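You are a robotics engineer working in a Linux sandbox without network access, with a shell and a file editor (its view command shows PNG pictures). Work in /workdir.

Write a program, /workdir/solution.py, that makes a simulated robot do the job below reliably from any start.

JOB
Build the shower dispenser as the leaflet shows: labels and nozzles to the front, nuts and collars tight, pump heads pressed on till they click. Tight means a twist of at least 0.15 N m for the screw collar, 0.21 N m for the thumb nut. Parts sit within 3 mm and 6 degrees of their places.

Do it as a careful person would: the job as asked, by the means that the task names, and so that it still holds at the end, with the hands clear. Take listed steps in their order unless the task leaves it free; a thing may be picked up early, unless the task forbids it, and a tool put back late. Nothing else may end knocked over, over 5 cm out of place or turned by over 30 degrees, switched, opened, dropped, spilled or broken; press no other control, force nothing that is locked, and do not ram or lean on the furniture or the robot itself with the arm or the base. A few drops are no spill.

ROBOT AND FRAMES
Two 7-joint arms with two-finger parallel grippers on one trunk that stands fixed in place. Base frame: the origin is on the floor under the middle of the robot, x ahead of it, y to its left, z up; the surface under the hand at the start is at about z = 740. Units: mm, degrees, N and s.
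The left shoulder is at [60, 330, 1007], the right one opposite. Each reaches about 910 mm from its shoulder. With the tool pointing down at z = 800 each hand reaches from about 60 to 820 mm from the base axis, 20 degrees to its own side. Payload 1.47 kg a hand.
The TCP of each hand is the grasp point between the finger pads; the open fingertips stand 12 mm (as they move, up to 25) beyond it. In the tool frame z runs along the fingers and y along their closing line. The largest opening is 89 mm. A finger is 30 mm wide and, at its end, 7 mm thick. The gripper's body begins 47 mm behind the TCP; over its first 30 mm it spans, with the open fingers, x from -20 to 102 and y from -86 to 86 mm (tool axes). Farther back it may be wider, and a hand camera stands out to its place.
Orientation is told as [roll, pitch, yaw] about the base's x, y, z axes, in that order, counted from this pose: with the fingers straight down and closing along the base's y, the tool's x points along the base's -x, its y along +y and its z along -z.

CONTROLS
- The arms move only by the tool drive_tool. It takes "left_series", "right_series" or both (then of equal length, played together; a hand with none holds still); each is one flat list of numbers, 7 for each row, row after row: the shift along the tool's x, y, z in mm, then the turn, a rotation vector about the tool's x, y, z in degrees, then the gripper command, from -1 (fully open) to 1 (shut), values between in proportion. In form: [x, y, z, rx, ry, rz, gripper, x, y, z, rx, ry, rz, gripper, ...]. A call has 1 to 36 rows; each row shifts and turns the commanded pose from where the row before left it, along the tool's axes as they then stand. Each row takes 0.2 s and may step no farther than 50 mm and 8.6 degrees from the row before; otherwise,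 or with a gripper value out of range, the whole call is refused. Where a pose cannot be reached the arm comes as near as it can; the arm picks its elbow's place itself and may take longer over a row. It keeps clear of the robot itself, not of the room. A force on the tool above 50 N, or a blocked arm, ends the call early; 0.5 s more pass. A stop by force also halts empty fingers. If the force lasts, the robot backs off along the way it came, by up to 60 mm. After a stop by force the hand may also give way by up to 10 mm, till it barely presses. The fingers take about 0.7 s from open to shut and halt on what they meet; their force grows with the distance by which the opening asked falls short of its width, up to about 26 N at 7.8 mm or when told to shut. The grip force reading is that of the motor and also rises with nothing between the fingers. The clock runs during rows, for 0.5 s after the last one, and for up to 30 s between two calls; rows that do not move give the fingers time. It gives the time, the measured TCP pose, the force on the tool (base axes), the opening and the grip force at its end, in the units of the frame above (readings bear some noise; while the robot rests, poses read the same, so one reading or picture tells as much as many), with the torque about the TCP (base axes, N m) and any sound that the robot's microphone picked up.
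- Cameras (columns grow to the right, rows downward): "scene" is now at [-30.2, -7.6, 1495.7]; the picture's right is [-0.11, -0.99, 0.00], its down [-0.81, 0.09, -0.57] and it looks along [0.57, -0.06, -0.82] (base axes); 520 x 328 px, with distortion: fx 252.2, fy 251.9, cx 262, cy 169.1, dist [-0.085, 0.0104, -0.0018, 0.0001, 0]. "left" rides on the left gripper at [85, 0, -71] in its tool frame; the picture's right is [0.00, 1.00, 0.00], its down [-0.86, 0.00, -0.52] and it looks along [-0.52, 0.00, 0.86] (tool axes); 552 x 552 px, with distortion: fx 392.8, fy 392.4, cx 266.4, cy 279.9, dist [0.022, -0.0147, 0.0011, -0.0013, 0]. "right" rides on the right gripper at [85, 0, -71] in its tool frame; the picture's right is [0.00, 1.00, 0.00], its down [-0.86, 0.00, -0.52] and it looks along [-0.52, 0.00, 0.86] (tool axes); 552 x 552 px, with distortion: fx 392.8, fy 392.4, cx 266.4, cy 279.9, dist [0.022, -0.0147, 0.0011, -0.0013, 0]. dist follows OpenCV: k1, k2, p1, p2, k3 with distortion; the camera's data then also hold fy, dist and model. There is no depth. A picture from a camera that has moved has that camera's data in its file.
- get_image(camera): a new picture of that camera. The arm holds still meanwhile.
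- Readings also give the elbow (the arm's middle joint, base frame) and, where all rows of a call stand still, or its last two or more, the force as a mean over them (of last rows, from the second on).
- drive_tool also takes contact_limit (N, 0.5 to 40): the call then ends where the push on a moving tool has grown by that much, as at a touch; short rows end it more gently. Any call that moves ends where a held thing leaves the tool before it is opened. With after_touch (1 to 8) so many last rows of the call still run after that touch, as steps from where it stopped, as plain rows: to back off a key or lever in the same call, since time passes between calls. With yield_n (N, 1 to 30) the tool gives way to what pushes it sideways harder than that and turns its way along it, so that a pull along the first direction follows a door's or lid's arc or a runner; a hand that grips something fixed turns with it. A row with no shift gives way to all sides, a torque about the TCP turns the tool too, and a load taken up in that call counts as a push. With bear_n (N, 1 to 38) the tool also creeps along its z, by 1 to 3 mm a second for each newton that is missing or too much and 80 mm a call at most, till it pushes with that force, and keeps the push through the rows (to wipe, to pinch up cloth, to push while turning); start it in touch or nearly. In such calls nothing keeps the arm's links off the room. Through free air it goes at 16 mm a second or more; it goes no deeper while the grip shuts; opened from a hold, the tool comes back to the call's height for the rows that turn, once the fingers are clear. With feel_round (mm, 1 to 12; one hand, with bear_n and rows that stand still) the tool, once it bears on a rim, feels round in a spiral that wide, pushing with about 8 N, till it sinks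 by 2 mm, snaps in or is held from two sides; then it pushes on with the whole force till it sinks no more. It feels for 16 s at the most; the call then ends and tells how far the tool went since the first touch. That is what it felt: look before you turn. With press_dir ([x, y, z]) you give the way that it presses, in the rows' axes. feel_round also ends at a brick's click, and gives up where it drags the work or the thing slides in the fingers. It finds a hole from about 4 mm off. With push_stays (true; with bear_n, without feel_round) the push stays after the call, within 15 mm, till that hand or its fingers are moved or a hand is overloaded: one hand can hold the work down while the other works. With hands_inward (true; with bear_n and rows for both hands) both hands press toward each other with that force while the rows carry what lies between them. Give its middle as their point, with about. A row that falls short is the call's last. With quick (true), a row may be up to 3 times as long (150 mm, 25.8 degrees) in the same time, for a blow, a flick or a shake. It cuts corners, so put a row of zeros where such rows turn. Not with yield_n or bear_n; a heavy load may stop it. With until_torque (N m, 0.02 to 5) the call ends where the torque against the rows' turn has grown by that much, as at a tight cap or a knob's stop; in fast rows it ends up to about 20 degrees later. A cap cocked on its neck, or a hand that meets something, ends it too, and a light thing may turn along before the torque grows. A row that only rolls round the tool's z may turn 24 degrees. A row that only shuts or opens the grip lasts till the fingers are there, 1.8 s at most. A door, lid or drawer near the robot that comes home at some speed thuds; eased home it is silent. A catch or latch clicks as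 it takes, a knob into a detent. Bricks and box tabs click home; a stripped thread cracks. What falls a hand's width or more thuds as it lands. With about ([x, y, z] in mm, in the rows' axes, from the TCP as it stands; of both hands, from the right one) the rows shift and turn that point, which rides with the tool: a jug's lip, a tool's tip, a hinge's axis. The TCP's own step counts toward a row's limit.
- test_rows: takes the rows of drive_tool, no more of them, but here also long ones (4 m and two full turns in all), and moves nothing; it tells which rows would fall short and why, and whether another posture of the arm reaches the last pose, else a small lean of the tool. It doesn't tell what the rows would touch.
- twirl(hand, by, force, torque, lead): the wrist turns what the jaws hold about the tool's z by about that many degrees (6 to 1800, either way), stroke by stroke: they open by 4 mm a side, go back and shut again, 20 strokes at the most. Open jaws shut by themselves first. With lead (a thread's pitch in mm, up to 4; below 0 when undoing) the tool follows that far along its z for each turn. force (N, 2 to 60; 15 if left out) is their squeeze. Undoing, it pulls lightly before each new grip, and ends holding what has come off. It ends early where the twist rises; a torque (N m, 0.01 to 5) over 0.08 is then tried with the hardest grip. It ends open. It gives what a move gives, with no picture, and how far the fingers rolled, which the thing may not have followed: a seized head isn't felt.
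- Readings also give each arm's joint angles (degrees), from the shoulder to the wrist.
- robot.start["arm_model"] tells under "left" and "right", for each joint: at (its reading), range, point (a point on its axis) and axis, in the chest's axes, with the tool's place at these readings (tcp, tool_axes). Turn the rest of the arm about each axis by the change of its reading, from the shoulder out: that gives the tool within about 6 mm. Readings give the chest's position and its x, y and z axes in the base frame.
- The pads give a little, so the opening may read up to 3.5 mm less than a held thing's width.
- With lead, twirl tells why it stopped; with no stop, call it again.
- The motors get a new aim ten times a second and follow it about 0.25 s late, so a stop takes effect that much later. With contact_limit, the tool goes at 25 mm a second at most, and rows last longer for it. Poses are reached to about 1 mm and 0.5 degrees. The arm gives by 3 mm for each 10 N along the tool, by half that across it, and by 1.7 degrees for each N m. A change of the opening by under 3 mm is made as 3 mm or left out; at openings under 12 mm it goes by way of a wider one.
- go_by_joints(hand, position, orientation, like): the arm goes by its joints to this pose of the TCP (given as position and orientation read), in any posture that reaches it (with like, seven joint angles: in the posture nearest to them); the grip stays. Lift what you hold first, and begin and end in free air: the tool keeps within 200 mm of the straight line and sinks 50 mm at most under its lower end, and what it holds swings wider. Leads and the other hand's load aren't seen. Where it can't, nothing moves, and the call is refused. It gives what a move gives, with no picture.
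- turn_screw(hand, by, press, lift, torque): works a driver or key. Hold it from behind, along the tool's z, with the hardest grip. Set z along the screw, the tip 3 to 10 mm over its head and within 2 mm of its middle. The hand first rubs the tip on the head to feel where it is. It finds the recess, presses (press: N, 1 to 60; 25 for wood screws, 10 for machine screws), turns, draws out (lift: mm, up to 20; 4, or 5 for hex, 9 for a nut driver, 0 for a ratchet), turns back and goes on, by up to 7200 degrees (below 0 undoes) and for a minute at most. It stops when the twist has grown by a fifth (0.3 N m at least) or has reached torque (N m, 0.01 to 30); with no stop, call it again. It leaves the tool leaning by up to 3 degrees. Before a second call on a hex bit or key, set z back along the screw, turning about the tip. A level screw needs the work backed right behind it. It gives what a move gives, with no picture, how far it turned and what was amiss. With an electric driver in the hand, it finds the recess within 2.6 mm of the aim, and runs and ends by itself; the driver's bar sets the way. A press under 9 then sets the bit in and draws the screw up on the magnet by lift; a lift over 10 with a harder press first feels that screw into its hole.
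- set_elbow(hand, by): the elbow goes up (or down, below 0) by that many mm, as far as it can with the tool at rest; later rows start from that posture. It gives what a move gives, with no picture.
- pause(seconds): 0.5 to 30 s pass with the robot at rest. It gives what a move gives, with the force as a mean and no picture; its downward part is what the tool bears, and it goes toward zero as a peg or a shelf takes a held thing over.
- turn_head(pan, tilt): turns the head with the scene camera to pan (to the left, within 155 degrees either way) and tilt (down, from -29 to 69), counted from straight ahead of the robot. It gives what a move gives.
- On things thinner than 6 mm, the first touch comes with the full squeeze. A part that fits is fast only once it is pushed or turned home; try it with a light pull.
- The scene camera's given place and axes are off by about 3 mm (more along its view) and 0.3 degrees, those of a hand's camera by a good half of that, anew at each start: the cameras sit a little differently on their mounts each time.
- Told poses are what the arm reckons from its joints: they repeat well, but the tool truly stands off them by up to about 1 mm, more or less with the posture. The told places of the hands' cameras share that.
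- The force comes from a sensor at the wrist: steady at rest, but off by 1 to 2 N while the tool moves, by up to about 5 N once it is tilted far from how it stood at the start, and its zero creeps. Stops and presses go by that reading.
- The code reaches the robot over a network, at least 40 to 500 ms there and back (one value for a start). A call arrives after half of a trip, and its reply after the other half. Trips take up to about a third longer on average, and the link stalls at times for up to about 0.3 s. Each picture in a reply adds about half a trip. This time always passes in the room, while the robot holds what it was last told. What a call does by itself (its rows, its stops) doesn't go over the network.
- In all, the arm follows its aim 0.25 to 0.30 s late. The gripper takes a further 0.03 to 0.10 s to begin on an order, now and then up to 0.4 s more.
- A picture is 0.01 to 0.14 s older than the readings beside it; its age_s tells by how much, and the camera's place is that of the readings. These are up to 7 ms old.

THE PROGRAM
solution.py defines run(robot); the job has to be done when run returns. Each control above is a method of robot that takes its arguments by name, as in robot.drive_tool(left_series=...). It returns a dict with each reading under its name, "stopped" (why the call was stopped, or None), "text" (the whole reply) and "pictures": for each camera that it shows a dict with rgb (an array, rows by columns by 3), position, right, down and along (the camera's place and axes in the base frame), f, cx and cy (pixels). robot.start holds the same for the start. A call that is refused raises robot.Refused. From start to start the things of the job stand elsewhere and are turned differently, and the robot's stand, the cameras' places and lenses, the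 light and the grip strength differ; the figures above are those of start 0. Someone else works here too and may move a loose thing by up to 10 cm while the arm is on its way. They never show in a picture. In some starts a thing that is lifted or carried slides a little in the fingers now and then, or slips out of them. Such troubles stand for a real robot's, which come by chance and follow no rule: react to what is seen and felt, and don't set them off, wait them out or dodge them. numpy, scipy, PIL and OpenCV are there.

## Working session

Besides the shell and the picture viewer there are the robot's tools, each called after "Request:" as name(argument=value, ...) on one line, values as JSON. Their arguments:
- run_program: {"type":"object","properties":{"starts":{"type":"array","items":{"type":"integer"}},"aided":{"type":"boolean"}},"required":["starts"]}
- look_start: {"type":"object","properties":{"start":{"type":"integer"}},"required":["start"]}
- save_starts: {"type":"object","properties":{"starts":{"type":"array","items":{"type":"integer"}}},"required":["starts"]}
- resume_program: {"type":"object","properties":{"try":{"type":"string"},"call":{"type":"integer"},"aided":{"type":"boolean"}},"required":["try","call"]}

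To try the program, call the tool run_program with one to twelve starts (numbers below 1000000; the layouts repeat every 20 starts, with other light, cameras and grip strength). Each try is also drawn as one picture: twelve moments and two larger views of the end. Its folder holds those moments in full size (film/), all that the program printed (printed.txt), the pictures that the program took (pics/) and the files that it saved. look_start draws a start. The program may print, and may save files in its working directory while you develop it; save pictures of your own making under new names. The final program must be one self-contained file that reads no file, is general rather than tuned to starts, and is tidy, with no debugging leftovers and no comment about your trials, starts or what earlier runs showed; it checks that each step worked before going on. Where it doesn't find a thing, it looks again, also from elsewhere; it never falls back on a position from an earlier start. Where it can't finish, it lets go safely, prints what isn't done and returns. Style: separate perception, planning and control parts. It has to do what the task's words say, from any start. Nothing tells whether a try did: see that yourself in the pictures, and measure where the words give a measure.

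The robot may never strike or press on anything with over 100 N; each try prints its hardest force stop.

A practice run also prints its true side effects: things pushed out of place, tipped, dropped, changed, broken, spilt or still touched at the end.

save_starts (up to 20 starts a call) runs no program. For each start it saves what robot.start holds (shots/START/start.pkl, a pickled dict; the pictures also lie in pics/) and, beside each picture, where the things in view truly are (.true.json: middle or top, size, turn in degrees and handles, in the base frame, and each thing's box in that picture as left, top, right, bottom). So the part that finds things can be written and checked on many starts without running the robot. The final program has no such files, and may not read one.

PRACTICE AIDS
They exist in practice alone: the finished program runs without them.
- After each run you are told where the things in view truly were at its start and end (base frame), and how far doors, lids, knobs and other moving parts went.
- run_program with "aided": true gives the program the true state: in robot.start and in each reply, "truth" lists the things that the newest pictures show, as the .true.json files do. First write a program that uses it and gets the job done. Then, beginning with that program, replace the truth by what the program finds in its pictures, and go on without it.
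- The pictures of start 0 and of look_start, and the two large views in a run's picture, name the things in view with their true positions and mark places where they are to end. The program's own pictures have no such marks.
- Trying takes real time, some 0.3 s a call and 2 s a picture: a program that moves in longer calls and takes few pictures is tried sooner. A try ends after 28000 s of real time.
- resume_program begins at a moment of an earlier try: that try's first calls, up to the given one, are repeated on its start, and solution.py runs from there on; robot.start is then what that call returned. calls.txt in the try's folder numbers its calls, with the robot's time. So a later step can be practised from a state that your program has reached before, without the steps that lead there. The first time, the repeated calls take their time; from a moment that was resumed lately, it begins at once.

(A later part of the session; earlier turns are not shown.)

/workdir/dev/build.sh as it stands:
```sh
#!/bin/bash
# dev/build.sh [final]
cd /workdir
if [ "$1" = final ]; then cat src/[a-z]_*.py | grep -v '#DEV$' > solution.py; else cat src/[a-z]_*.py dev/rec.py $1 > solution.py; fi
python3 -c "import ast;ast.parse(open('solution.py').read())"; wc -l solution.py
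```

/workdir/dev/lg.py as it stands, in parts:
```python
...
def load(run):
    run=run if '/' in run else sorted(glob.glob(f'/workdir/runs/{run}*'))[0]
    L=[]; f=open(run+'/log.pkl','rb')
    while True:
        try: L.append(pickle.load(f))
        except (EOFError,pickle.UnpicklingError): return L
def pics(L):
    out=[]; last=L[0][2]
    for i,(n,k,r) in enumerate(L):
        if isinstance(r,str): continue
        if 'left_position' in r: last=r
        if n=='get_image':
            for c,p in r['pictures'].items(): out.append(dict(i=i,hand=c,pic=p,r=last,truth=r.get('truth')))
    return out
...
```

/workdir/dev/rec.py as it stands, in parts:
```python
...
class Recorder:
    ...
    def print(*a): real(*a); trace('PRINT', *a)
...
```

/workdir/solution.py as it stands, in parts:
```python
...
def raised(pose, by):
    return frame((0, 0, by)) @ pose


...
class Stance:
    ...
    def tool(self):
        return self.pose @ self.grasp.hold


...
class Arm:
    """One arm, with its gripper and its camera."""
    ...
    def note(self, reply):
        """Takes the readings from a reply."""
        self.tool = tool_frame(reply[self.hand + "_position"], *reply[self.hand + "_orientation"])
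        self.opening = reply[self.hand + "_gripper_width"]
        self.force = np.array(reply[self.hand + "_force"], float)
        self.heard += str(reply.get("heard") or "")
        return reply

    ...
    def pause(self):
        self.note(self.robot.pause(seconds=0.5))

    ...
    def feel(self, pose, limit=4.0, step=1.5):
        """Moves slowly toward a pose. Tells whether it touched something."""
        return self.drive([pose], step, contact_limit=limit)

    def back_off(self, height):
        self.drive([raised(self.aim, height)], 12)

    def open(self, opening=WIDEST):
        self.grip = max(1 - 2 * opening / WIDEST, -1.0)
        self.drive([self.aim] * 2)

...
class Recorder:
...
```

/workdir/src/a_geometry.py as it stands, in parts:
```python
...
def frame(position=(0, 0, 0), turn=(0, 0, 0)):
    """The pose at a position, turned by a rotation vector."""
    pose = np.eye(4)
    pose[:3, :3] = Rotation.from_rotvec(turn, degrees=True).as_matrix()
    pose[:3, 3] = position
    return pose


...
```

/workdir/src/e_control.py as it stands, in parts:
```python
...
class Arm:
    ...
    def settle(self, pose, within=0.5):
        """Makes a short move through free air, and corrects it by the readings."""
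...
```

```bash
cd /workdir; python3 dev/lg.py runs/018_start4 | tr '\n' ' ' | cut -c1-3000; cat dev/lg.py; cat dev/h.py
```

```text
[(0, 7, 's'), (1, 11, 'l'), (2, 15, 'l'), (3, 19, 'l'), (4, 23, 'l'), (5, 27, 'l'), (6, 31, 'l'), (7, 38, 'r'), (8, 42, 'r'), (9, 46, 'r'), (10, 50, 'r'), (11, 54, 'r'), (12, 58, 'r'), (13, 65, 'l'), (14, 69, 'l'), (15, 73, 'l'), (16, 77, 'l'), (17, 81, 'l'), (18, 85, 'l'), (19, 89, 'l'), (20, 93, 'l'), (21, 100, 'r'), (22, 104, 'r'), (23, 108, 'r'), (24, 112, 'r'), (25, 116, 'r'), (26, 120, 'r'), (27, 124, 'r'), (28, 128, 'r'), (29, 138, 'l'), (30, 144, 'l'), (31, 147, 'l'), (32, 152, 'l'), (33, 161, 'l'), (34, 164, 'l'), (35, 173, 'l'), (36, 182, 'l'), (37, 186, 'l'), (38, 193, 'l'), (39, 197, 'l'), (40, 204, 'l'), (41, 210, 'l'), (42, 219, 'l'), (43, 228, 'l'), (44, 234, 'l'), (45, 241, 'l'), (46, 244, 'l'), (47, 253, 'l'), (48, 259, 'l'), (49, 268, 'l'), (50, 277, 'l'), (51, 283, 'l'), (52, 290, 'l'), (53, 294, 'l'), (54, 299, 'l'), (55, 302, 'l'), (56, 311, 'l'), (57, 320, 'l'), (58, 323, 'l'), (59, 326, 'l'), (60, 330, 'l'), (61, 335, 'l'), (62, 338, 'l'), (63, 349, 'l'), (64, 358, 'l'), (65, 363, 'l'), (66, 370, 'l'), (67, 373, 'l'), (68, 382, 'l'), (69, 385, 'l'), (70, 396, 'l'), (71, 405, 'r'), (72, 408, 'r'), (73, 414, 'r'), (74, 417, 'r'), (75, 426, 'r'), (76, 429, 'r'), (77, 439, 'r'), (78, 448, 'r'), (79, 454, 'r'), (80, 457, 'r'), (81, 460, 'r'), (82, 465, 'r'), (83, 468, 'r'), (84, 474, 'r'), (85, 484, 'r'), (86, 490, 'r'), (87, 497, 'r'), (88, 500, 'r'), (89, 510, 'r'), (90, 514, 'r'), (91, 523, 'r'), (92, 532, 'l'), (93, 538, 'l'), (94, 545, 'l'), (95, 551, 'l'), (96, 557, 'l'), (97, 560, 'l'), (98, 576, 'l'), (99, 585, 'r'), (100, 591, 'r'), (101, 598, 'r'), (102, 604, 'r'), (103, 609, 'r'), (104, 613, 'r'), (105, 619, 'r'),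 (106, 628, 'r'), (107, 631, 'r'), (108, 638, 'r'), (109, 642, 'r'), (110, 647, 'r'), (111, 653, 'r'), (112, 661, 'r'), (113, 671, 'l'), (114, 675, 'l'), (115, 682, 'l'), (116, 685, 'l'), (117, 691, 'l'), (118, 694, 'l'), (119, 886, 'r'), (120, 892, 'r'), (121, 899, 'r'), (122, 906, 'r'), (123, 916, 'r'), (124, 922, 'r'), (125, 1141, 'r'), (126, 1144, 'r'), (127, 1151, 'r'), (128, 1158, 'r'), (129, 1166, 'r'), (130, 1169, 'r'), (131, 1378, 's'), (132, 1382, 'l'), (133, 1386, 'l'), (134, 1390, 'l'), (135, 1394, 'l'), (136, 1398, 'l'), (137, 1402, 'l'), (138, 1409, 'r'), (139, 1413, 'r'), (140, 1417, 'r'), (141, 1421, 'r'), (142, 1425, 'r'), (143, 1429, 'r'), (144, 1436, 'l'), (145, 1440, 'l'), (146, 1444, 'l'), (147, 1448, 'l'), (148, 1452, 'l'), (149, 1456, 'l'), (150, 1460, 'l'), (151, 1464, 'l'), (152, 1471, 'r'), (153, 1475, 'r'), (154, 1479, 'r'), (155, 1483, 'r'), (156, 1487, 'r'), (157, 1491, 'r'), (158, 1495, 'r'), (159, 1499, 'r'), (160, 1508, 'l'), (161, 1518, 'l'), (162, 1528, 'l'), (163, 1531, 'l'), (164, 1539, 's'), (165, 1543, 'l'), (166, 1547, 'l'), (167, 1551, 'l'), (168, 1555, 'l'), (169, 1559, 'l'), (170, 1563, 'l'), (171, 1570, 'r'), (172, 1574, 'r'), (173, 1578, 'r'), (174, 1582, 'r'), (175, 1586, 'r'), (176, 1590, 'r'), (177, 1597, 'l'), (178, 1601, 'l'), (179, 1605, 'l'), (180, 1609, 'l')
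import pickle,sys,glob,cv2,numpy as np
def load(run):
    run=run if '/' in run else sorted(glob.glob(f'/workdir/runs/{run}*'))[0]
    L=[]; f=open(run+'/log.pkl','rb')
    while True:
        try: L.append(pickle.load(f))
        except (EOFError,pickle.UnpicklingError): return L
def pics(L):
    out=[]; last=L[0][2]
    for i,(n,k,r) in enumerate(L):
        if isinstance(r,str): continue
        if 'left_position' in r: last=r
        if n=='get_image':
            for c,p in r['pictures'].items(): out.append(dict(i=i,hand=c,pic=p,r=last,truth=r.get('truth')))
    return out
def tile(ims,cols,n,labels=None):
    o=[]
    for j,im in enumerate(ims):
        im=cv2.resize(np.ascontiguousarray(im),(n,int(n*im.shape[0]/im.shape[1])),interpolation=cv2.INTER_AREA if n<im.shape[1] else cv2.INTER_CUBIC)
        pad=np.zeros((n,n,3),np.uint8); pad[:im.shape[0]]=im[:n]
        if labels: cv2.putText(pad,str(labels[j]),(5,n-8),0,0.55,(0,255,255),1)
        o.append(pad)
    while len(o)%cols: o.append(o[0]*0)
    return np.vstack([np.hstack(o[i:i+cols]) for i in range(0,len(o),cols)])
def bgr(p):
    im=p['pic']['rgb'][...,::-1]
    return im if p['hand']=='scene' else im[::-1,::-1]
if __name__=='__main__':
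    P=pics(load(sys.argv[1]))
    if len(sys.argv)<3: print([(j,p['i'],p['hand'][0]) for j,p in enumerate(P)])
    else:
        idx=[j for j in eval(sys.argv[2]) if j<len(P)]
        cv2.imwrite('/workdir/v/a.png',tile([bgr(P[j]) for j in idx],int(sys.argv[3]) if len(sys.argv)>3 else 4,int(sys.argv[4]) if len(sys.argv)>4 else 460,[f"{j} call {P[j]['i']} {P[j]['hand']}" for j in idx]))
import sys,glob,pickle,time,os; sys.path.insert(0,'/workdir/dev')
from lg import load,pics,tile,bgr
exec(''.join(open(f).read() for f in sorted(glob.glob('/workdir/src/[a-z]_*.py'))+['/workdir/dev/rec.py']))
np.set_printoptions(suppress=True,precision=2,linewidth=170)
def tool_of(r,h): return tool_frame(r[h+'_position'],*r[h+'_orientation'])
def hand_view(pic,tool,mount,w):
    v=View(pic,tool@mount).without(tool,finger_hulls(round(w))); v.tool=tool; v.w=w; return v
_S=None
def survey(s):
    global _S
    _S=_S or pickle.load(open('/workdir/dev/set.pkl','rb')); d=_S[s]
    M={h:camera_mount([p['pic'] for p in d['pics'] if p['hand']==h][:6]) for h in SIDE}
    V=[View(p['pic']) if p['hand']=='scene' else hand_view(p['pic'],tool_of(p['r'],p['hand']),M[p['hand']],p['r'][p['hand']+'_gripper_width']) for p in d['pics']]
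    for v,p in zip(V,d['pics']): v.camera=p['hand']
    for c in ('scene','left','right'):
        W=[v for v in V if v.camera==c]; tab=table_colour(W)
        for v in W: v.classify(tab)
    return V,truth_things(d['truth'])
def truth_things(tr):
    out=[]; C={'shampoo':'orange','conditioner':'green','body':'blue'}
    for t in tr:
        n=t['name']; c=C.get(n.split()[0]); x,y,z=t['centre']; yaw=t['yaw']+90
        k=BOTTLES[c] if 'bottle' in n else TAGS[c] if n.endswith(' tag') else {'locking bar':BAR,'thumb nut':NUT,'screw collar':COLLAR,'pump head':HEAD,'pump insert':INSERT}.get(n)
        if k is None: continue
        T=frame((x,y,t['foot_top_z'][0]),(0,0,yaw))
        if k is HEAD: T=T@frame((10.5,0,0))
        if k is BAR: T[2,3]=t['centre'][2]-2.2
        th=Thing(k,T); th.t=t; out.append(th)
    return out
def oldviews(run):
    return [hand_view(l['pic'],l['tool'],l['mount'],l['w']) for l in pickle.load(open(glob.glob(f'/workdir/runs/{run}*')[0]+'/views.pkl','rb'))]
def draw(view,things,others=(),scale=3,box=None,gain=1.4,mask=False,centre=None,flip=True):
    im=(255*(view.rgb[...,::-1]/255.)**(1/gain)).astype(np.uint8)
    if mask: im=np.where(view.open[...,None]>0,im,(im//2+np.array([90,0,0],np.uint8)))
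    im=cv2.resize(im,None,fx=scale,fy=scale,interpolation=cv2.INTER_CUBIC)
    for t in things:
        E=visible_edges(t,view,[o for o in list(others)+list(things) if o is not t])
        for p in (view.project(apply(t.pose,E[:,:3]))+0.5)*scale-0.5: cv2.circle(im,(int(p[0]*16),int(p[1]*16)),14,(0,0,255),-1,cv2.LINE_AA,4)
    if box:
        c=(view.project(things[0].centre if centre is None else centre)+.5)*scale; im=cv2.getRectSubPix(im,(box,box),(float(c[0]),float(c[1])))
    return im[::-1,::-1].copy() if flip else im
def show(ims,cols,n=None,labels=None): cv2.imwrite('/workdir/v/a.png',tile(ims,cols,n or ims[0].shape[1],labels))
def pz(T): return np.r_[T[:3,3],turn_of(T)]
def calib(make,p0,cases,steps,spread,rounds=4,reach=3,sig=0.6,verbose=True):
    """cases: list of [pose, views, others]"""
    p=np.array(p0,float); steps=np.array(steps,float)
    def cost(k):
        tot=0;n=0
        for pose,views,others in cases:
            for v in views:
                E=visible_edges(Thing(k,pose),v,others)
                if not len(E): continue
                E=moved_edges(pose,E); px,ac,st=find_edges(v,E,reach); m=((v.project(E[:,:3])-px)*ac).sum(1)
                tot+=(np.minimum(st/5,1)*(np.exp(-.5*(m/sig)**2)+.3*np.exp(-.5*(m/(4*sig))**2))).sum(); n+=len(m)
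        return tot/n
    for r in range(rounds):
        k=make(*p)
        for c in cases: c[0]=fit_thing(Thing(k,c[0]),c[1],c[2],spread,(max(reach,3),2,2)).pose
        best=cost(k)
        for i in np.flatnonzero(steps):
            for sgn in (1,-1):
                moved=False
                for _ in range(8):
                    q=p.copy(); q[i]+=sgn*steps[i]; c=cost(make(*q))
                    if c<=best: break
                    p,best,moved=q,c,True
                if moved: break
        if verbose: print(r,round(best,3),p)
        if r%2: steps/=2
    return p

PAL={'table':(140,180,200),'pale':(255,255,255),'dark':(0,0,0),'wood':(30,70,130),'brass':(0,230,230),'orange':(0,120,255),'green':(0,200,0),'blue':(255,60,0)}
def toneimg(t): return np.clip(sum(t[k][...,None]/255.*np.array(c) for k,c in PAL.items()),0,255).astype(np.uint8)

def runviews(run,classify=True):
    L=load(run); M={h:camera_mount([p['pic'] for p in pics(L) if p['hand']==h][:6]) for h in SIDE}; V=[]
    for p in pics(L):
        v=View(p['pic']) if p['hand']=='scene' else hand_view(p['pic'],tool_of(p['r'],p['hand']),M[p['hand']],p['r'][p['hand']+'_gripper_width'])
        v.camera=p['hand']; v.call=p['i']; v.truth=p['truth']; V.append(v)
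    if classify:
        for c in {v.camera for v in V}:
            W=[v for v in V if v.camera==c]; tab=table_colour(W[:6])
            for v in W: v.classify(tab)
    return V

KINDS={k.name:k for k in [BASE,LEAFLET,BAR,NUT,INSERT,COLLAR,HEAD,STAND,RACK,BAR_REST,*BOTTLES.values(),*TAGS.values()]}
def found_world(s):
    th,table=pickle.load(open('/workdir/dev/found.pkl','rb'))[s]; W=World.__new__(World); W.table=table; W.things=[Thing(KINDS[n],p,True) for n,p in th]; return W

def topview(things,centre,half=150,n=470,tools=()):
    im=np.full((n,n,3),225,np.uint8); k=n/2/half
    def P(p): return np.int32(np.c_[n/2-(p[:,1]-centre[1])*k,n/2-(p[:,0]-centre[0])*k])
    S=sorted([(apply(t.pose,s.corners),s.tone) for t in things for s in t.kind.solids],key=lambda a:a[0][:,2].max())
    for c,tone in S:
        h=cv2.convexHull(P(c)); cv2.fillConvexPoly(im,h,PAL.get(tone,(150,150,150)) if tone!='dark' else (70,70,70)); cv2.polylines(im,[h],True,(0,0,0),1)
    for T,hulls in tools:
        for h in hulls: cv2.polylines(im,[cv2.convexHull(P(apply(T,h.corners)))],True,(0,0,255),1)
    return im
```

```bash
cd /workdir; grep -n "touch\|twirl\|PRINT\|HEARD\|PLAN\|RELAY" runs/018_start2/trace.txt | cut -c1-130 | head -120
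```

```text
2:62 PLAN orange bottle left 2.4 [554.1,188.4,799.4]
12:91 touch 3.5 h=1.3 [0.2,0.6] [0.3,0.3,-1.8] 
14:99 PLAN green bottle left 2.4 [593.6,276.6,799.6]
24:139 touch 3.5 h=0.9 [0.5,-0.1] [0.1,0.2,-2.1] 
26:147 PLAN blue bottle left 4.3 [455.5,282.4,798.9]
36:179 touch 3.5 h=1.1 [0.,-0.6] [0.1,0.,-1.3] 
38:187 PLAN locking bar right 1.9 [345.2,-8.9,753.2]
48:229 touch 3.5 h=5.1 [0.4,-0.5] [0.3,-0.4,0.7] 
50:237 PLAN left thumb nut left 0.0 [436.5,188.7,745.3]
60:269 touch 3.5 h=6.8 [0.8,0.] [0.6,-0.4,0.4] 
61:270 twirl None 930.0 883.7 
62:271 twirl None 900.0 882.2 
63:272 twirl the twist at the wrist rose to the torque asked for 368.0 881.4 
65:279 PLAN right thumb nut right 0.3 [434.1,-187.5,745.7]
75:317 touch 3.5 h=7.2 [0.4,0.4] [0.5,-1.2,0.8] 
76:318 twirl None 1210.0 882.0 
77:319 twirl None 900.0 879.6 
78:320 twirl None 721.0 879.2 
79:321 twirl the twist at the wrist rose to the torque asked for 1.0 879.0 
81:328 PLAN insert of the orange bottle right 0.0 [570.2,-494.7,814.5]
93:373 touch 3.5 h=0.6 [1.,0.] [0.7,-1.5,1.2] 
95:381 PLAN insert of the green bottle right 0.1 [615.1,-463.,814.5]
107:419 touch 3.5 h=1.0 [0.5,0.4] [0.4,-1.3,1.4] 
109:427 PLAN insert of the blue bottle right 0.1 [660.,-431.2,814.5]
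121:468 touch 3.5 h=0.4 [0.7,-0.2] [0.8,-1.7,1.5] 
123:476 PLAN collar of the orange bottle right 0.1 [358.3,-241.5,747.4]
135:508 touch 3.5 h=7.3 [-0.9,0.1] [1.7,-1.1,1.4] 
136:509 twirl the twist at the wrist rose to the torque asked for 721.0 886.4 
138:516 PLAN collar of the green bottle right 0.2 [439.8,-348.1,747.]
144:534 HEARD thud
145:534 PRINT Trouble: the right arm stopped in row 14 (right hand): the held thing left the tool; the commanded pose is now the m
146:539 PLAN collar of the green bottle right 0.2 [331.7,-328.6,747.3]
158:577 touch 3.5 h=11.3 [0.4,0.2] [1.1,-0.7,0.6] thud
159:578 touch 10 h=7.6 [0.9,-0.4] [0.9,-0.6,0.8] thud
160:579 twirl the twist at the wrist rose to the torque asked for 721.0 885.0 thud
163:641 PLAN collar of the blue bottle right 0.1 [316.6,-264.3,746.6]
175:676 touch 3.5 h=14.1 [0.6,0.1] [0.7,-0.8,1.2] thud
176:677 touch 10 h=14.1 [0.7,0.2] [0.9,-0.5,0.9] thud
177:679 touch 3.5 h=13.9 [0.,0.4] [0.5,-0.6,0.9] thud
178:680 touch 10 h=13.9 [0.4,0.6] [0.9,-0.4,0.8] thud
179:686 touch 3.5 h=13.9 [1.4,0.2] [0.,-0.6,1.3] thud
180:687 touch 10 h=13.9 [1.6,0.2] [-0.1,-0.7,1.3] thud
181:693 touch 3.5 h=13.8 [0.5,1.1] [0.1,-0.6,1.4] thud
182:694 touch 10 h=13.8 [0.5,1.2] [0.3,-1.,1.3] thud
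183:700 touch 3.5 h=13.8 [0.8,-0.1] [0.5,-0.5,1.2] thud
184:701 touch 10 h=13.8 [1.,0.1] [0.7,-0.4,1.] thud
185:707 touch 3.5 h=14.1 [1.2,1.] [0.4,-1.,1.1] thud
186:708 touch 10 h=14.2 [1.4,1.1] [0.3,-0.7,0.9] thud
187:714 touch 3.5 h=14.1 [1.2,-0.4] [0.7,-0.6,1.4] thud
188:715 touch 10 h=14.1 [1.5,-0.2] [0.5,-0.5,1.2] thud
189:721 touch 3.5 h=14.0 [-0.4,1.4] [0.7,-0.4,1.4] thud
190:722 touch 10 h=14.1 [0.2,1.2] [0.9,-0.4,1.4] thud
191:728 touch 3.5 h=14.0 [-0.4,-0.2] [1.1,-0.4,1.3] thud
192:729 touch 10 h=14.0 [-0.2,-0.1] [1.2,-0.2,1.3] thud
193:732 touch 3.5 h=14.0 [1.6,1.3] [0.6,-0.6,1.3] thud
194:733 touch 10 h=14.0 [1.6,1.2] [0.6,-0.4,1.3] thud
195:739 touch 3.5 h=14.1 [1.7,0.3] [0.4,-0.2,1.2] thud
196:740 touch 10 h=14.2 [1.9,0.4] [0.3,-0.5,1.1] thud
197:744 touch 3.5 h=13.8 [1.2,1.8] [0.9,-0.1,1.1] thud
198:745 touch 10 h=13.8 [1.2,1.9] [0.4,-0.2,0.9] thud
199:751 touch 3.5 h=13.9 [0.2,-0.9] [1.,-0.2,1.8] thud
200:752 touch 10 h=14.1 [1.1,-0.4] [1.4,0.1,1.1] thud
201:758 touch 3.5 h=14.0 [-1.4,0.2] [0.8,-0.1,1.] thud
202:759 touch 10 h=13.9 [-0.4,0.4] [0.8,0.1,1.1] thud
203:765 touch 3.5 h=14.0 [1.8,0.1] [0.7,-0.3,1.] thud
204:766 touch 10 h=14.1 [1.9,0.2] [0.8,-0.1,0.4] thud
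205:771 touch 3.5 h=14.0 [0.,1.3] [1.3,-0.4,1.1] thud
206:772 touch 10 h=14.0 [0.5,1.4] [1.1,-0.2,0.9] thud
207:778 touch 3.5 h=14.0 [0.3,-0.6] [1.1,0.,0.7] thud
208:779 touch 10 h=14.1 [0.5,-0.9] [0.9,0.,1.2] thud
209:783 touch 3.5 h=13.9 [1.4,1.3] [0.8,-0.3,1.] thud
210:784 touch 10 h=13.9 [1.4,1.4] [0.8,-0.7,1.1] thud
211:789 touch 3.5 h=14.0 [1.9,-0.5] [0.9,0.2,0.9] thud
212:790 touch 10 h=14.0 [2.2,-0.3] [0.8,-0.1,0.6] thud
213:796 touch 3.5 h=14.0 [-0.9,0.3] [1.3,-0.2,1.2] thud
214:797 touch 10 h=14.0 [-0.4,0.7] [1.2,-0.2,0.9] thud
215:803 touch 3.5 h=14.1 [-0.8,-0.6] [1.2,-0.2,1.2] thud
216:804 touch 10 h=14.0 [-0.6,-0.4] [1.6,-0.4,0.9] thud
217:810 touch 3.5 h=13.8 [2.1,0.4] [0.7,-0.4,0.9] thud
218:811 touch 10 h=13.9 [2.3,0.4] [0.8,-0.2,0.7] thud
219:814 touch 3.5 h=14.0 [1.9,-0.4] [0.7,-0.2,0.8] thud
220:815 touch 10 h=14.1 [2.,-0.2] [0.7,-0.2,0.9] thud
221:820 touch 3.5 h=14.0 [-0.6,1.2] [1.2,-0.4,0.8] thud
222:821 touch 10 h=14.0 [-0.7,1.3] [1.,-0.6,0.5] thud
223:827 touch 3.5 h=14.0 [0.1,-0.8] [0.8,-0.5,1.3] thud
224:828 touch 10 h=13.9 [0.5,-0.3] [1.1,-0.2,0.8] thud
225:834 touch 3.5 h=14.0 [1.7,1.3] [0.7,-0.6,0.6] thud
226:835 touch 10 h=14.0 [2.,1.3] [0.7,-0.5,0.6] thud
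227:841 touch 3.5 h=14.1 [1.8,-0.7] [0.5,0.5,1.2] thud
228:842 touch 10 h=14.1 [1.9,-0.5] [0.4,0.1,1.] thud
229:848 touch 3.5 h=14.0 [0.6,1.3] [0.9,-0.6,1.] thud
230:849 touch 10 h=14.0 [1.1,1.3] [0.5,-0.6,0.9] thud
231:855 touch 3.5 h=14.0 [1.3,1.6] [1.1,-0.3,1.1] thud
232:856 touch 10 h=13.9 [1.2,1.7] [0.9,-0.2,0.7] thud
233:862 touch 3.5 h=13.9 [0.7,-1.2] [1.5,0.1,0.8] thud
234:863 touch 10 h=13.9 [0.9,-1.2] [1.,0.1,0.9] thud
235:869 touch 3.5 h=13.9 [1.4,-1.1] [0.8,0.2,0.9] thud
236:870 touch 10 h=14.0 [1.8,-0.9] [0.6,0.,0.9] thud
237:876 touch 3.5 h=14.2 [-0.6,-0.1] [1.3,-0.4,1.2] thud
238:877 touch 10 h=14.0 [-0.1,0.3] [1.3,-0.4,0.7] thud
239:882 touch 3.5 h=14.0 [2.5,-0.1] [0.3,0.1,0.9] thud
240:883 touch 10 h=14.0 [2.5,0.] [0.5,-0.2,0.8] thud
241:889 touch 3.5 h=13.9 [-0.1,1.6] [1.1,-0.7,0.7] thud
242:890 touch 10 h=13.9 [0.,1.6] [1.,-0.5,0.5] thud
243:894 touch 3.5 h=13.7 [0.2,-1.3] [0.8,-0.3,1.] thud
244:895 touch 10 h=13.6 [0.6,-1.3] [1.1,0.,0.7] thud
245:901 touch 3.5 h=14.3 [1.7,1.6] [0.3,-0.8,0.2] thud
246:902 touch 10 h=14.2 [1.8,1.5] [0.3,-0.8,0.6] thud
247:908 touch 3.5 h=14.1 [1.7,-0.9] [0.6,0.4,0.8] thud
248:909 touch 10 h=14.1 [2.,-0.8] [0.8,0.,0.7] thud
249:909 PRINT Trouble: the collar of the blue bottle does not go in.
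252:1038 PRINT Trouble: no screw collar is to be found.
255:1163 PRINT Trouble: no screw collar is to be found.
258:1288 PRINT Trouble: no screw collar is to be found.
261:1413 PRINT Trouble: no screw collar is to be found.
264:1538 PRINT Trouble: no screw collar is to be found.
267:1663 PRINT Trouble: no screw collar is to be found.
270:1788 PRINT Trouble: no screw collar is to be found.
271:1788 PRINT Not done: collar of the blue bottle, head of the orange bottle, head of the green bottle, head of the blue bottle, 
```

```bash
cd /workdir; sed -n 138,176p runs/018_start2/trace.txt | cut -c1-150; python3 - <<'E'
import sys; sys.path.insert(0,'dev')
from lg import *
P=pics(load('runs/018_start2'))
print([(j,p['i'],p['hand'][0]) for j,p in enumerate(P) if 470<p['i']<950])
E
```

```text
516 PLAN collar of the green bottle right 0.2 [439.8,-348.1,747.]
521 sight 0.86 0.86 80 [-0.3,-0.1,-0.1,0.,0.,0.]
526 sight 0.86 0.85 80 [0.,0.,0.,0.,0.,0.]
529 sight 0.80 0.72 80 [0.,-0.1,-0.1,0.,0.,0.]
530 width 32.8 [0.5,0.2,-0.3,0.1,0.,-0.1]
532 gripped 0.81 [0.,0.,0.,0.,0.,0.]
534 HEARD thud
534 PRINT Trouble: the right arm stopped in row 14 (right hand): the held thing left the tool; the commanded pose is now the measured one.
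539 PLAN collar of the green bottle right 0.2 [331.7,-328.6,747.3]
544 sight 0.84 0.84 80 [-0.5,-0.1,-0.1,0.,0.,0.]
550 sight 0.84 0.84 80 [0.1,0.,-0.1,0.,0.,0.]
557 sight 0.85 0.86 80 [0.,0.,-0.1,0.,0.,0.]
562 width 32.8 [0.6,0.3,-0.5,-0.2,0.2,-0.3]
564 gripped 0.91 [-0.1,0.,0.,0.,0.,0.]
569 held 0.85 0.94 [0.,0.,0.,0.,0.,0.] [-0.3,0.,0.2,0.,-1.3,0.]
569 built 0.68 993 [1.3,1.1,-0.7,0.,0.,0.2]
569 on 0.91 74 [0.2,0.2,0.,0.,0.,0.]
572 held 0.81 0.93 [0.,0.,0.,0.,0.,0.] [-0.2,0.,0.1,0.,-1.2,0.]
572 built 0.69 1881 [0.,-0.1,-0.2,0.,0.,0.]
572 on 0.92 149 [0.,0.,0.,0.,0.,0.]
577 touch 3.5 h=11.3 [0.4,0.2] [1.1,-0.7,0.6] thud
578 touch 10 h=7.6 [0.9,-0.4] [0.9,-0.6,0.8] thud
579 twirl the twist at the wrist rose to the torque asked for 721.0 885.0 thud
582 confirm 0.85 66 [0.2,0.3,0.3,0.,0.,0.]
640 survey 23 []
641 PLAN collar of the blue bottle right 0.1 [316.6,-264.3,746.6]
646 sight 0.76 0.76 80 [-0.5,0.1,0.,0.,0.,0.]
652 sight 0.76 0.75 80 [0.,0.,0.1,0.,0.,0.]
659 sight 0.75 0.70 80 [-0.1,0.1,0.3,0.,0.,0.]
664 width 32.8 [-0.9,0.3,-0.2,0.,0.2,-0.3]
666 gripped 0.54 [-0.1,0.,0.,0.,0.,0.]
672 held 0.63 0.65 [0.,0.,0.,0.,0.,0.] [-0.4,0.,0.3,0.,-1.,0.]
672 built 0.73 774 [1.,0.7,-0.3,0.,0.,0.2]
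672 on 0.88 72 [0.1,0.1,0.,0.,0.,0.]
675 held 0.63 0.63 [0.,0.,0.,0.,0.,0.] [-0.2,0.,0.2,0.,-0.8,0.]
675 built 0.73 1473 [-0.1,0.,0.,0.,0.,0.]
675 on 0.91 147 [0.1,0.1,0.,0.,0.,0.]
676 touch 3.5 h=14.1 [0.6,0.1] [0.7,-0.8,1.2] thud
677 touch 10 h=14.1 [0.7,0.2] [0.9,-0.5,0.9] thud
[(75, 472, 'r'), (76, 481, 'r'), (77, 487, 'r'), (78, 490, 'r'), (79, 493, 'r'), (80, 500, 'r'), (81, 503, 'r'), (82, 512, 'r'), (83, 521, 'r'), (84, 526, 'r'), (85, 529, 'r'), (86, 532, 'r'), (87, 544, 'r'), (88, 550, 'r'), (89, 557, 'r'), (90, 564, 'r'), (91, 569, 'r'), (92, 572, 'r'), (93, 582, 'r'), (94, 586, 's'), (95, 590, 'l'), (96, 594, 'l'), (97, 598, 'l'), (98, 602, 'l'), (99, 606, 'l'), (100, 610, 'l'), (101, 617, 'r'), (102, 621, 'r'), (103, 625, 'r'), (104, 629, 'r'), (105, 633, 'r'), (106, 637, 'r'), (107, 646, 'r'), (108, 652, 'r'), (109, 659, 'r'), (110, 666, 'r'), (111, 672, 'r'), (112, 675, 'r'), (113, 914, 's'), (114, 918, 'l'), (115, 922, 'l'), (116, 926, 'l'), (117, 930, 'l'), (118, 934, 'l'), (119, 938, 'l'), (120, 945, 'r'), (121, 949, 'r')]
```

```bash
cd /workdir; python3 dev/lg.py runs/018_start2 "[88,90,92,108,110,112]" 3 552
```

```text
(no output)
```

View /workdir/v/a.png

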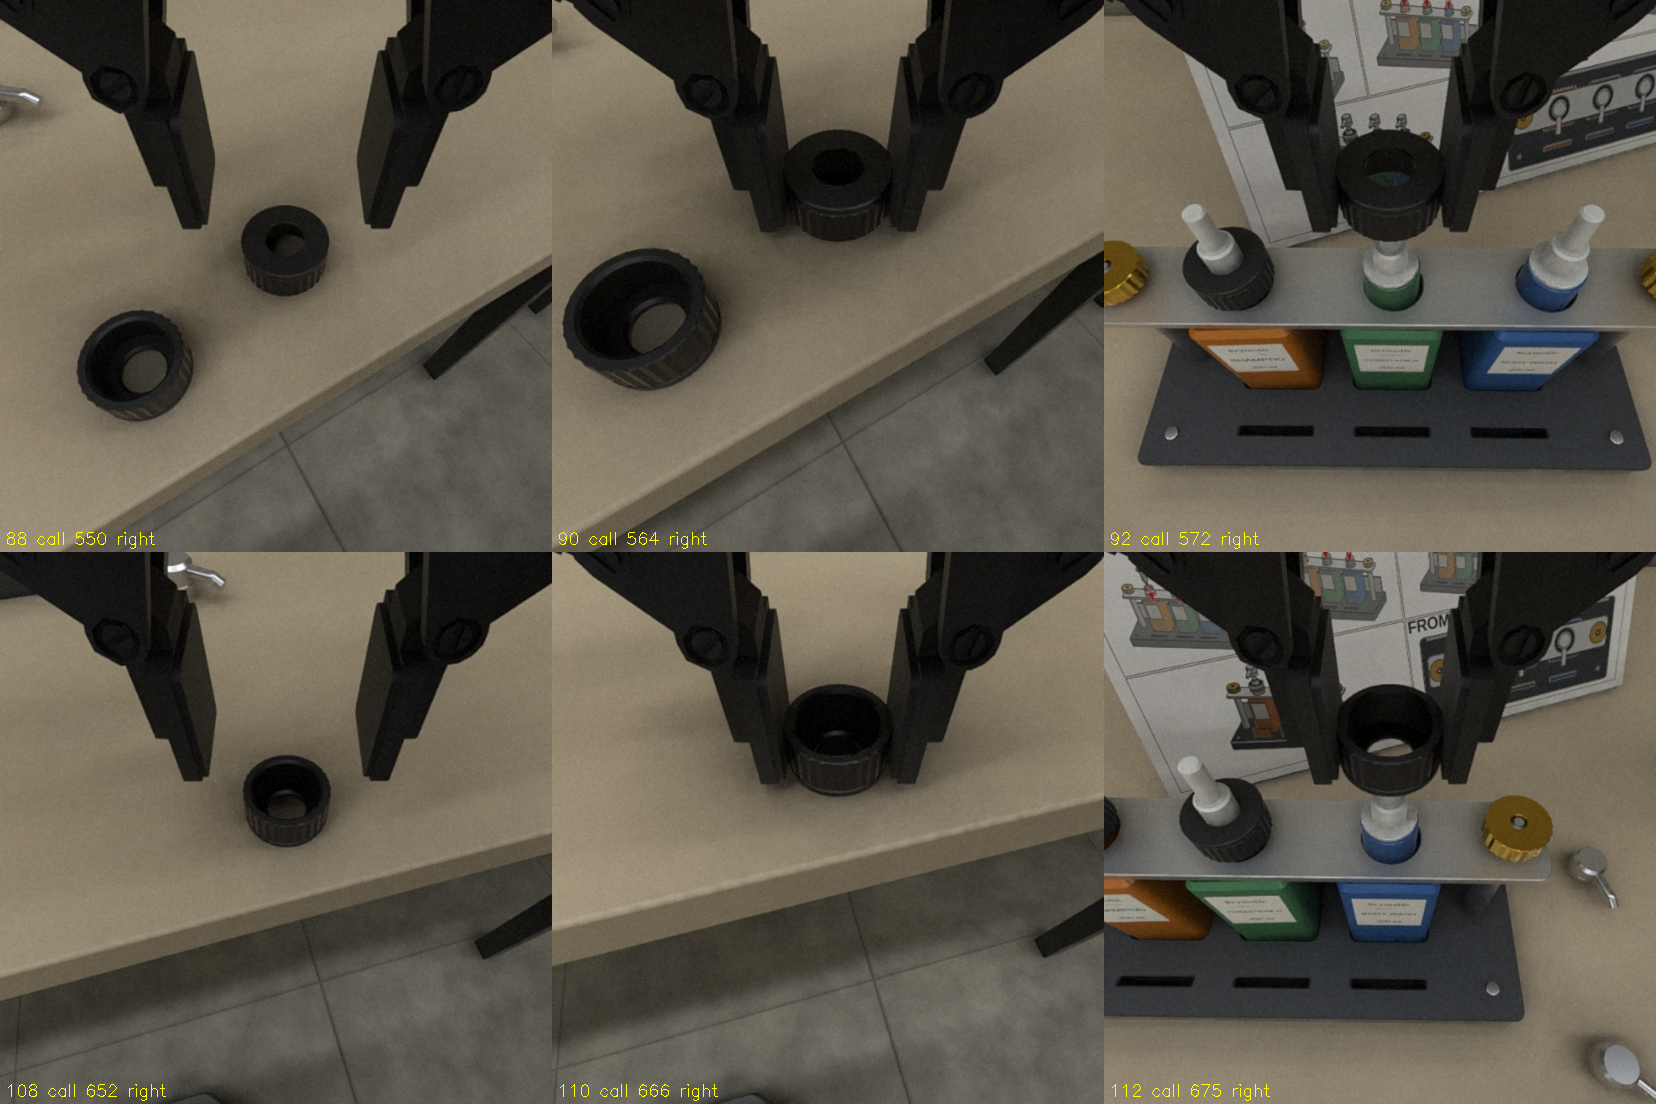

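```bash
cd /workdir; cat dev/arm0.py | head -60; python3 - <<'E'
import sys; sys.path.insert(0,'dev')
from lg import *
L=load('runs/018_start4')
for i in (693,694,695,696):
    n,k,r=L[i]; print(i,n,{a:(len(b) if isinstance(b,list) else b) for a,b in k.items()}); print(r['text'][:700] if i==695 else '')
E
grep -n "^69[3-6]" runs/018_start4/calls.txt | cut -c1-200; python3 dev/lg.py runs/018_start4 "[115,116,118]" 3 552
```

```text
class Arm:
    def __init__(self, robot, hand):
        self.robot, self.hand, self.grip = robot, hand, -1.0
        self.note(robot.start); self.aim = self.tool
        self.mount = camera_mount(robot.start["pictures"][hand])
    def note(self, reply):
        self.reply = reply
        self.tool = tool_frame(reply[self.hand + "_position"], *reply[self.hand + "_orientation"])
        self.opening = reply[self.hand + "_gripper_width"]
        self.force = np.array(reply[self.hand + "_force"])
        return reply
    def rows(self, poses, step=45.0, turn=8.0):
        rows, here = [], self.aim
        for pose in poses:
            change = inv(here) @ pose
            spin = turn_of(change)
            count = int(max(1, np.ceil(norm(change[:3, 3]) / step), np.ceil(norm(spin) / turn)))
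            for i in range(count):
                rows.append([*(change[:3, 3] @ frame(turn=spin * i / count)[:3, :3] / count), *(spin / count), self.grip])
            here = pose
        return rows
    def send(self, rows, **options):
        for i in range(0, len(rows), 36):
            self.note(self.robot.drive_tool(**{self.hand + "_series": [float(v) for row in rows[i:i+36] for v in row]}, **options))
            if self.reply["stopped"]: break
        return self.reply
    def go(self, *poses, step=45.0, **options):
        r = self.send(self.rows(poses, step), **options)
        self.aim = self.tool if r["stopped"] else poses[-1]
        return r
    def still(self, n=3, **options):
        return self.send([[0]*6+[self.grip]]*n, **options)
    def jaws(self, opening):
        self.grip = 1 - 2 * opening / WIDEST
        return self.still(2)
    def look(self):
        view = View(self.robot.get_image(camera=self.hand)["pictures"][self.hand], self.tool @ self.mount)
        view.mask_fingers(self.tool, self.opening)
        return view
    def park(self):
        s = SIDE[self.hand]
        self.go(raised(self.aim, 1100 - self.aim[2, 3]), tool_frame((330, s*480, 1100), yaw=s*70))
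        self.note(self.robot.go_by_joints(hand=self.hand, position=[330, s*480, 1100], orientation=[0, 0, s*70], like=[-29,-30,0,125,0,85,-139]))
        self.aim = self.tool
np.set_printoptions(suppress=True,precision=2,linewidth=170)
693 pause {'seconds': 0.5}

694 get_image {'camera': 'left'}

695 drive_tool {'left_series': 105, 'contact_limit': 3.5}
t: 1487.4
left_position: [472.8, 167.7, 929.1]
left_orientation: [0.0, -0.1, -1.0]
left_force: [-0.3, 0.6, 2.2]
left_wrist_torque: [-0.09, 0.06, -0.02]
left_gripper_width: 22.1
left_grasp_force: 27.8
left_joint angles: [-5.1, -2.8, 26.3, 126.3, 1.5, 56.1, -160.7]
left_elbow: [95.0, 310.0, 1302.1]
right_position: [329.8, -480.1, 1099.7]
right_orientation: [0.2, -0.2, -69.8]
right_force: [-1.1, -1.3, -0.3]
right_wrist_torque: [0.2, -0.19, -0.01]
right_gripper_width: 88.7
right_grasp_force: 0.0
right_joint angles: [-26.0, -32.7, -2.1, 124.9, -1.2, 87.5, -138.0]
right_elbow: [-43.2, -282.1, 1281.8]
left joints allow a turn about the tool's z of: [10.0, -330.0]
chest position: [0.0, -0.1, 1007.0]
696 drive_tool {'left_series': 7}

693:693 1484.7 s pause
694:694 1484.8 s get_image
695:695 1487.4 s drive_tool
696:696 1488.2 s drive_tool
```

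View /workdir/v/a.png

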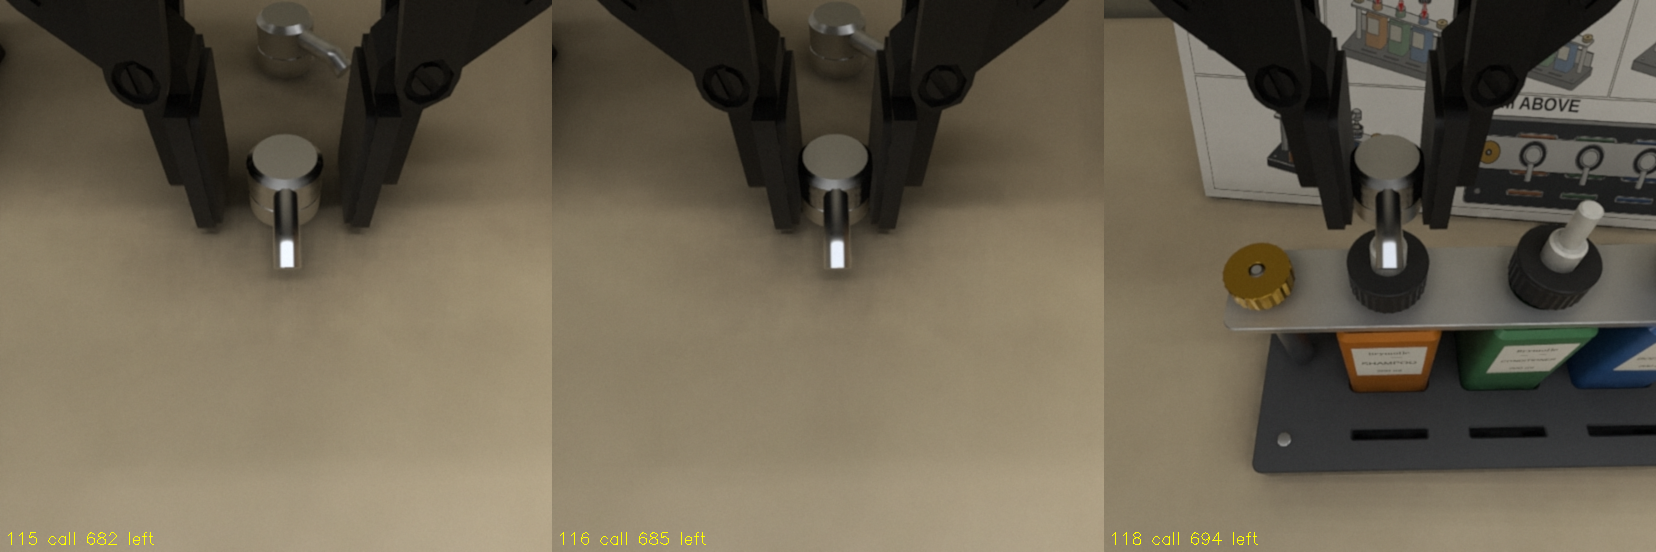

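```bash
cd /workdir; cp solution.py dev/solution_018.py; cat > dev/x1.py <<'E'

def run(robot):
    robot = Recorder(robot)
    arm = Arm(robot, "left"); arm.grip = 1.0
    def rep(tag):
        r = robot.pause(seconds=0.5); arm.note(r)
        print(tag, np.round(arm.tool[:3,3],1), arm.force, r['left_wrist_torque'], arm.opening, repr(arm.heard))
    rep('start')
    for limit in (3.5, 8, 12, 16, 20, 25, 30):
        t = arm.feel(raised(arm.aim, -25), limit, 1)
        rep(f'limit {limit} {t}')
        robot.get_image(camera='left')
        if 'click' in arm.heard: break
    arm.open(36); arm.back_off(30); rep('end'); robot.get_image(camera='left')
E
dev/build.sh dev/x1.py
```

```text
1703 solution.py
```

Request:
resume_program(try="018_start4", call=694)

```text
start 4: the program crashed; ended at 1519 s after 20 calls; force stops 1, the hardest at 52 N; side effects: sd head1 is still touched; picture: runs/019_start4/film.png
truly, at the start (base frame, mm): shampoo refill bottle middle [375.0, 534.0, 801.0], turned -5.0 degrees; pump insert middle [405.0, -307.0, 815.0], turned -111.0 degrees; shampoo tag middle [251.0, 386.0, 765.0], turned -113.0 degrees; conditioner refill bottle middle [473.0, 442.0, 801.0], turned -167.0 degrees; pump insert middle [456.0, -326.0, 815.0], turned -111.0 degrees; conditioner tag middle [294.0, 487.0, 765.0], turned -113.0 degrees; body wash refill bottle middle [435.0, 293.0, 801.0], turned -180.0 degrees; pump insert middle [508.0, -346.0, 815.0], turned -111.0 degrees; body wash tag middle [273.0, 436.0, 765.0], turned -113.0 degrees; locking bar middle [275.0, 175.0, 754.0], turned -82.0 degrees; screw collar middle [377.0, 27.0, 748.0], turned -99.0 degrees; pump head middle [492.0, -171.0, 749.0], turned -49.0 degrees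; screw collar middle [338.0, -233.0, 748.0], turned -116.0 degrees; pump head middle [413.0, -161.0, 749.0], turned -91.0 degrees; screw collar middle [266.0, -261.0, 748.0], turned 121.0 degrees; pump head middle [334.0, -48.0, 749.0], turned -8.0 degrees
truly, at the end (base frame, mm): shampoo refill bottle middle [473.0, 168.0, 807.0], turned -90.0 degrees; pump insert middle [472.0, 100.0, 838.0], turned -89.0 degrees; shampoo tag middle [251.0, 386.0, 765.0], turned -113.0 degrees; conditioner refill bottle middle [472.0, 100.0, 807.0], turned -89.0 degrees; pump insert middle [473.0, 167.0, 838.0], turned -90.0 degrees; conditioner tag middle [294.0, 487.0, 765.0], turned -113.0 degrees; body wash refill bottle middle [472.0, 32.0, 807.0], turned -90.0 degrees; pump insert middle [472.0, 31.0, 838.0], turned -138.0 degrees; body wash tag middle [273.0, 436.0, 765.0], turned -113.0 degrees; locking bar middle [472.0, 101.0, 849.0], turned 90.0 degrees; screw collar middle [473.0, 168.0, 865.0], turned -120.0 degrees; pump head middle [492.0, -171.0, 749.0], turned -49.0 degrees; screw collar middle [472.0, 32.0, 865.0], turned -106.0 degrees; pump head middle [462.0, 167.0, 903.0], turned -89.0 degrees; screw collar middle [472.0, 100.0, 865.0], turned 115.0 degrees; pump head middle [334.0, -48.0, 749.0], turned -8.0 degrees
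start [472.4 167.8 935.6] [0.2 0.7 0.3] [-0.11, 0.05, -0.02] 22.1 ''
limit 3.5 True [472.9 167.4 929.6] [-0.2  0.6  1.1] [-0.06, 0.06, -0.01] 22.1 ''
limit 8 True [472.4 167.6 928.9] [0.9 1.  2.7] [-0.11, 0.03, -0.02] 22.1 ''
limit 12 True [472.8 168.1 924.3] [ 0.7  0.  -5.6] [-0.06, 0.02, -0.03] 22.1 'snap'
limit 16 True [472.6 167.7 922.1] [0.5 1.2 0.2] [-0.1, 0.03, -0.02] 22.1 'snap'
limit 20 True [472.3 167.6 922. ] [0.5 1.  0.6] [-0.07, 0.02, -0.02] 22.1 'snap'
limit 25 False [475.9 167.  909.5] [-2.6  3.5 21.3] [-0.05, 0.12, -0.03] 21.8 'snap'
Traceback (most recent call last):
  File "solution.py", line 1699, in run
    t = arm.feel(raised(arm.aim, -25), limit, 1)
  File "solution.py", line 1214, in feel
    return self.drive([pose], step, contact_limit=limit)
           ~~~~~~~~~~^^^^^^^^^^^^^^^^^^^^^^^^^^^^^^^^^^^
  File "solution.py", line 1176, in drive
    raise Trouble(f"the {self.hand} arm {stopped}")
<run_path>.Trouble: the left arm stopped in row 25 (left hand): the force on the tool passed its limit at 52 N (the readings are from after the stop); the commanded pose is now the measured one
```

```bash
cd /workdir; cat > dev/x1.py <<'E'

def run(robot):
    robot = Recorder(robot)
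    arm = Arm(robot, "left"); arm.grip = 1.0
    def rep(tag):
        r = robot.pause(seconds=0.5); arm.note(r)
        print(tag, np.round(arm.tool[:3,3],1), arm.force, r['left_wrist_torque'], arm.opening, repr(arm.heard))
    rep('start'); T=arm.tool.copy(); T[:2,3]=(472.6,167.7)
    for off in (2.5,2,1.6,1.2,0.9,0.6,0.3):
        arm.settle(frame((0,off,-3))@T,0.3)
        t = arm.feel(raised(arm.aim, -14), 14, 1)
        rep(f'off {off} {t}')
        robot.get_image(camera='left')
        if 'snap' in arm.heard: break
        arm.back_off(4)
    arm.open(36); arm.back_off(30); rep('end'); robot.get_image(camera='left')
E
dev/build.sh dev/x1.py
```

```text
1705 solution.py
```

Request:
resume_program(try="018_start4", call=694)

```text
start 4: the program ran to its end; ended at 1548 s after 59 calls; force stops 0; side effects: none; picture: runs/020_start4/film.png
truly, at the start (base frame, mm): shampoo refill bottle middle [375.0, 534.0, 801.0], turned -5.0 degrees; pump insert middle [405.0, -307.0, 815.0], turned -111.0 degrees; shampoo tag middle [251.0, 386.0, 765.0], turned -113.0 degrees; conditioner refill bottle middle [473.0, 442.0, 801.0], turned -167.0 degrees; pump insert middle [456.0, -326.0, 815.0], turned -111.0 degrees; conditioner tag middle [294.0, 487.0, 765.0], turned -113.0 degrees; body wash refill bottle middle [435.0, 293.0, 801.0], turned -180.0 degrees; pump insert middle [508.0, -346.0, 815.0], turned -111.0 degrees; body wash tag middle [273.0, 436.0, 765.0], turned -113.0 degrees; locking bar middle [275.0, 175.0, 754.0], turned -82.0 degrees; screw collar middle [377.0, 27.0, 748.0], turned -99.0 degrees; pump head middle [492.0, -171.0, 749.0], turned -49.0 degrees; screw collar middle [338.0, -233.0, 748.0], turned -116.0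 degrees; pump head middle [413.0, -161.0, 749.0], turned -91.0 degrees; screw collar middle [266.0, -261.0, 748.0], turned 121.0 degrees; pump head middle [334.0, -48.0, 749.0], turned -8.0 degrees
truly, at the end (base frame, mm): shampoo refill bottle middle [471.0, 169.0, 807.0], turned -90.0 degrees; pump insert middle [472.0, 100.0, 838.0], turned -89.0 degrees; shampoo tag middle [251.0, 386.0, 765.0], turned -113.0 degrees; conditioner refill bottle middle [472.0, 100.0, 807.0], turned -89.0 degrees; pump insert middle [472.0, 168.0, 838.0], turned -90.0 degrees; conditioner tag middle [294.0, 487.0, 765.0], turned -113.0 degrees; body wash refill bottle middle [472.0, 32.0, 807.0], turned -90.0 degrees; pump insert middle [472.0, 31.0, 838.0], turned -138.0 degrees; body wash tag middle [273.0, 436.0, 765.0], turned -113.0 degrees; locking bar middle [472.0, 101.0, 849.0], turned 90.0 degrees; screw collar middle [471.0, 169.0, 865.0], turned -120.0 degrees; pump head middle [492.0, -171.0, 749.0], turned -49.0 degrees; screw collar middle [472.0, 32.0, 865.0], turned -106.0 degrees; pump head middle [460.0, 168.0, 908.0], turned -90.0 degrees; screw collar middle [472.0, 100.0, 865.0], turned 115.0 degrees; pump head middle [334.0, -48.0, 749.0], turned -8.0 degrees
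start [472.6 168.  935.6] [0.2 0.6 0.4] [-0.08, 0.05, -0.01] 22.1 ''
off 2.5 True [472.5 170.1 930.3] [0.2 0.5 0.5] [-0.07, 0.04, -0.02] 22.1 ''
off 2 True [472.8 170.  930.1] [0.3 0.6 0.4] [-0.09, 0.07, -0.02] 22.1 ''
off 1.6 True [472.4 168.9 930.6] [0.6 0.3 0.1] [-0.1, 0.04, -0.02] 22.1 ''
off 1.2 False [473.5 168.  925.7] [-2.   0.9 13.7] [-0.05, 0.08, -0.01] 22.1 ''
off 0.9 False [474.1 168.1 926. ] [-2.   0.6 13.4] [-0.08, 0.08, -0.02] 22.1 ''
off 0.6 False [474.  167.9 925.7] [-1.8  0.6 13.4] [-0.08, 0.12, -0.02] 22.1 ''
off 0.3 False [473.9 168.1 925.7] [-1.8  0.9 13.8] [-0.11, 0.12, -0.02] 22.1 ''
end [472.2 168.6 952.4] [0.  0.4 0.2] [-0.05, 0.02, -0.03] 36.0 ''
```

```bash
cd /workdir; python3 dev/lg.py runs/020_start4 "[0,1,2,3,6,7]" 3 552; python3 - <<'E'
import sys; sys.path.insert(0,'dev')
from lg import *
L=load('runs/020_start4')
for i,(n,k,r) in enumerate(L):
    if n=='drive_tool' and 'contact_limit' in k: print(i,r['left_position'],r['left_orientation'],r['left_force'],r['stopped'],r.get('heard'))
E
```

```text
4 [473.6, 169.9, 930.4] [-0.2, -0.5, -1.0] [0.4, 0.5, 0.5] stopped in row 11 (left hand): the force on the tool changed by as much as was asked; the commanded pose now lies on the row's line, as far along as the tool got None
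12 [474.1, 170.0, 930.2] [-0.2, -0.4, -1.0] [0.0, 0.4, -0.1] stopped in row 12 (left hand): the force on the tool changed by as much as was asked; the commanded pose now lies on the row's line, as far along as the tool got None
20 [473.3, 169.2, 930.5] [0.2, -0.2, -0.9] [0.2, 0.1, 0.3] stopped in row 12 (left hand): the force on the tool changed by as much as was asked; the commanded pose now lies on the row's line, as far along as the tool got None
28 [473.5, 168.0, 925.7] [-0.4, -0.4, -1.2] [-1.9, 0.9, 13.6] None None
36 [474.1, 168.1, 926.0] [0.0, -0.6, -1.3] [-2.1, 0.6, 13.5] None None
44 [474.0, 167.9, 925.8] [-0.1, -0.8, -0.8] [-1.9, 0.7, 13.6] None None
52 [473.9, 168.1, 925.7] [-0.3, -0.4, -1.4] [-1.8, 0.8, 13.7] None None
```

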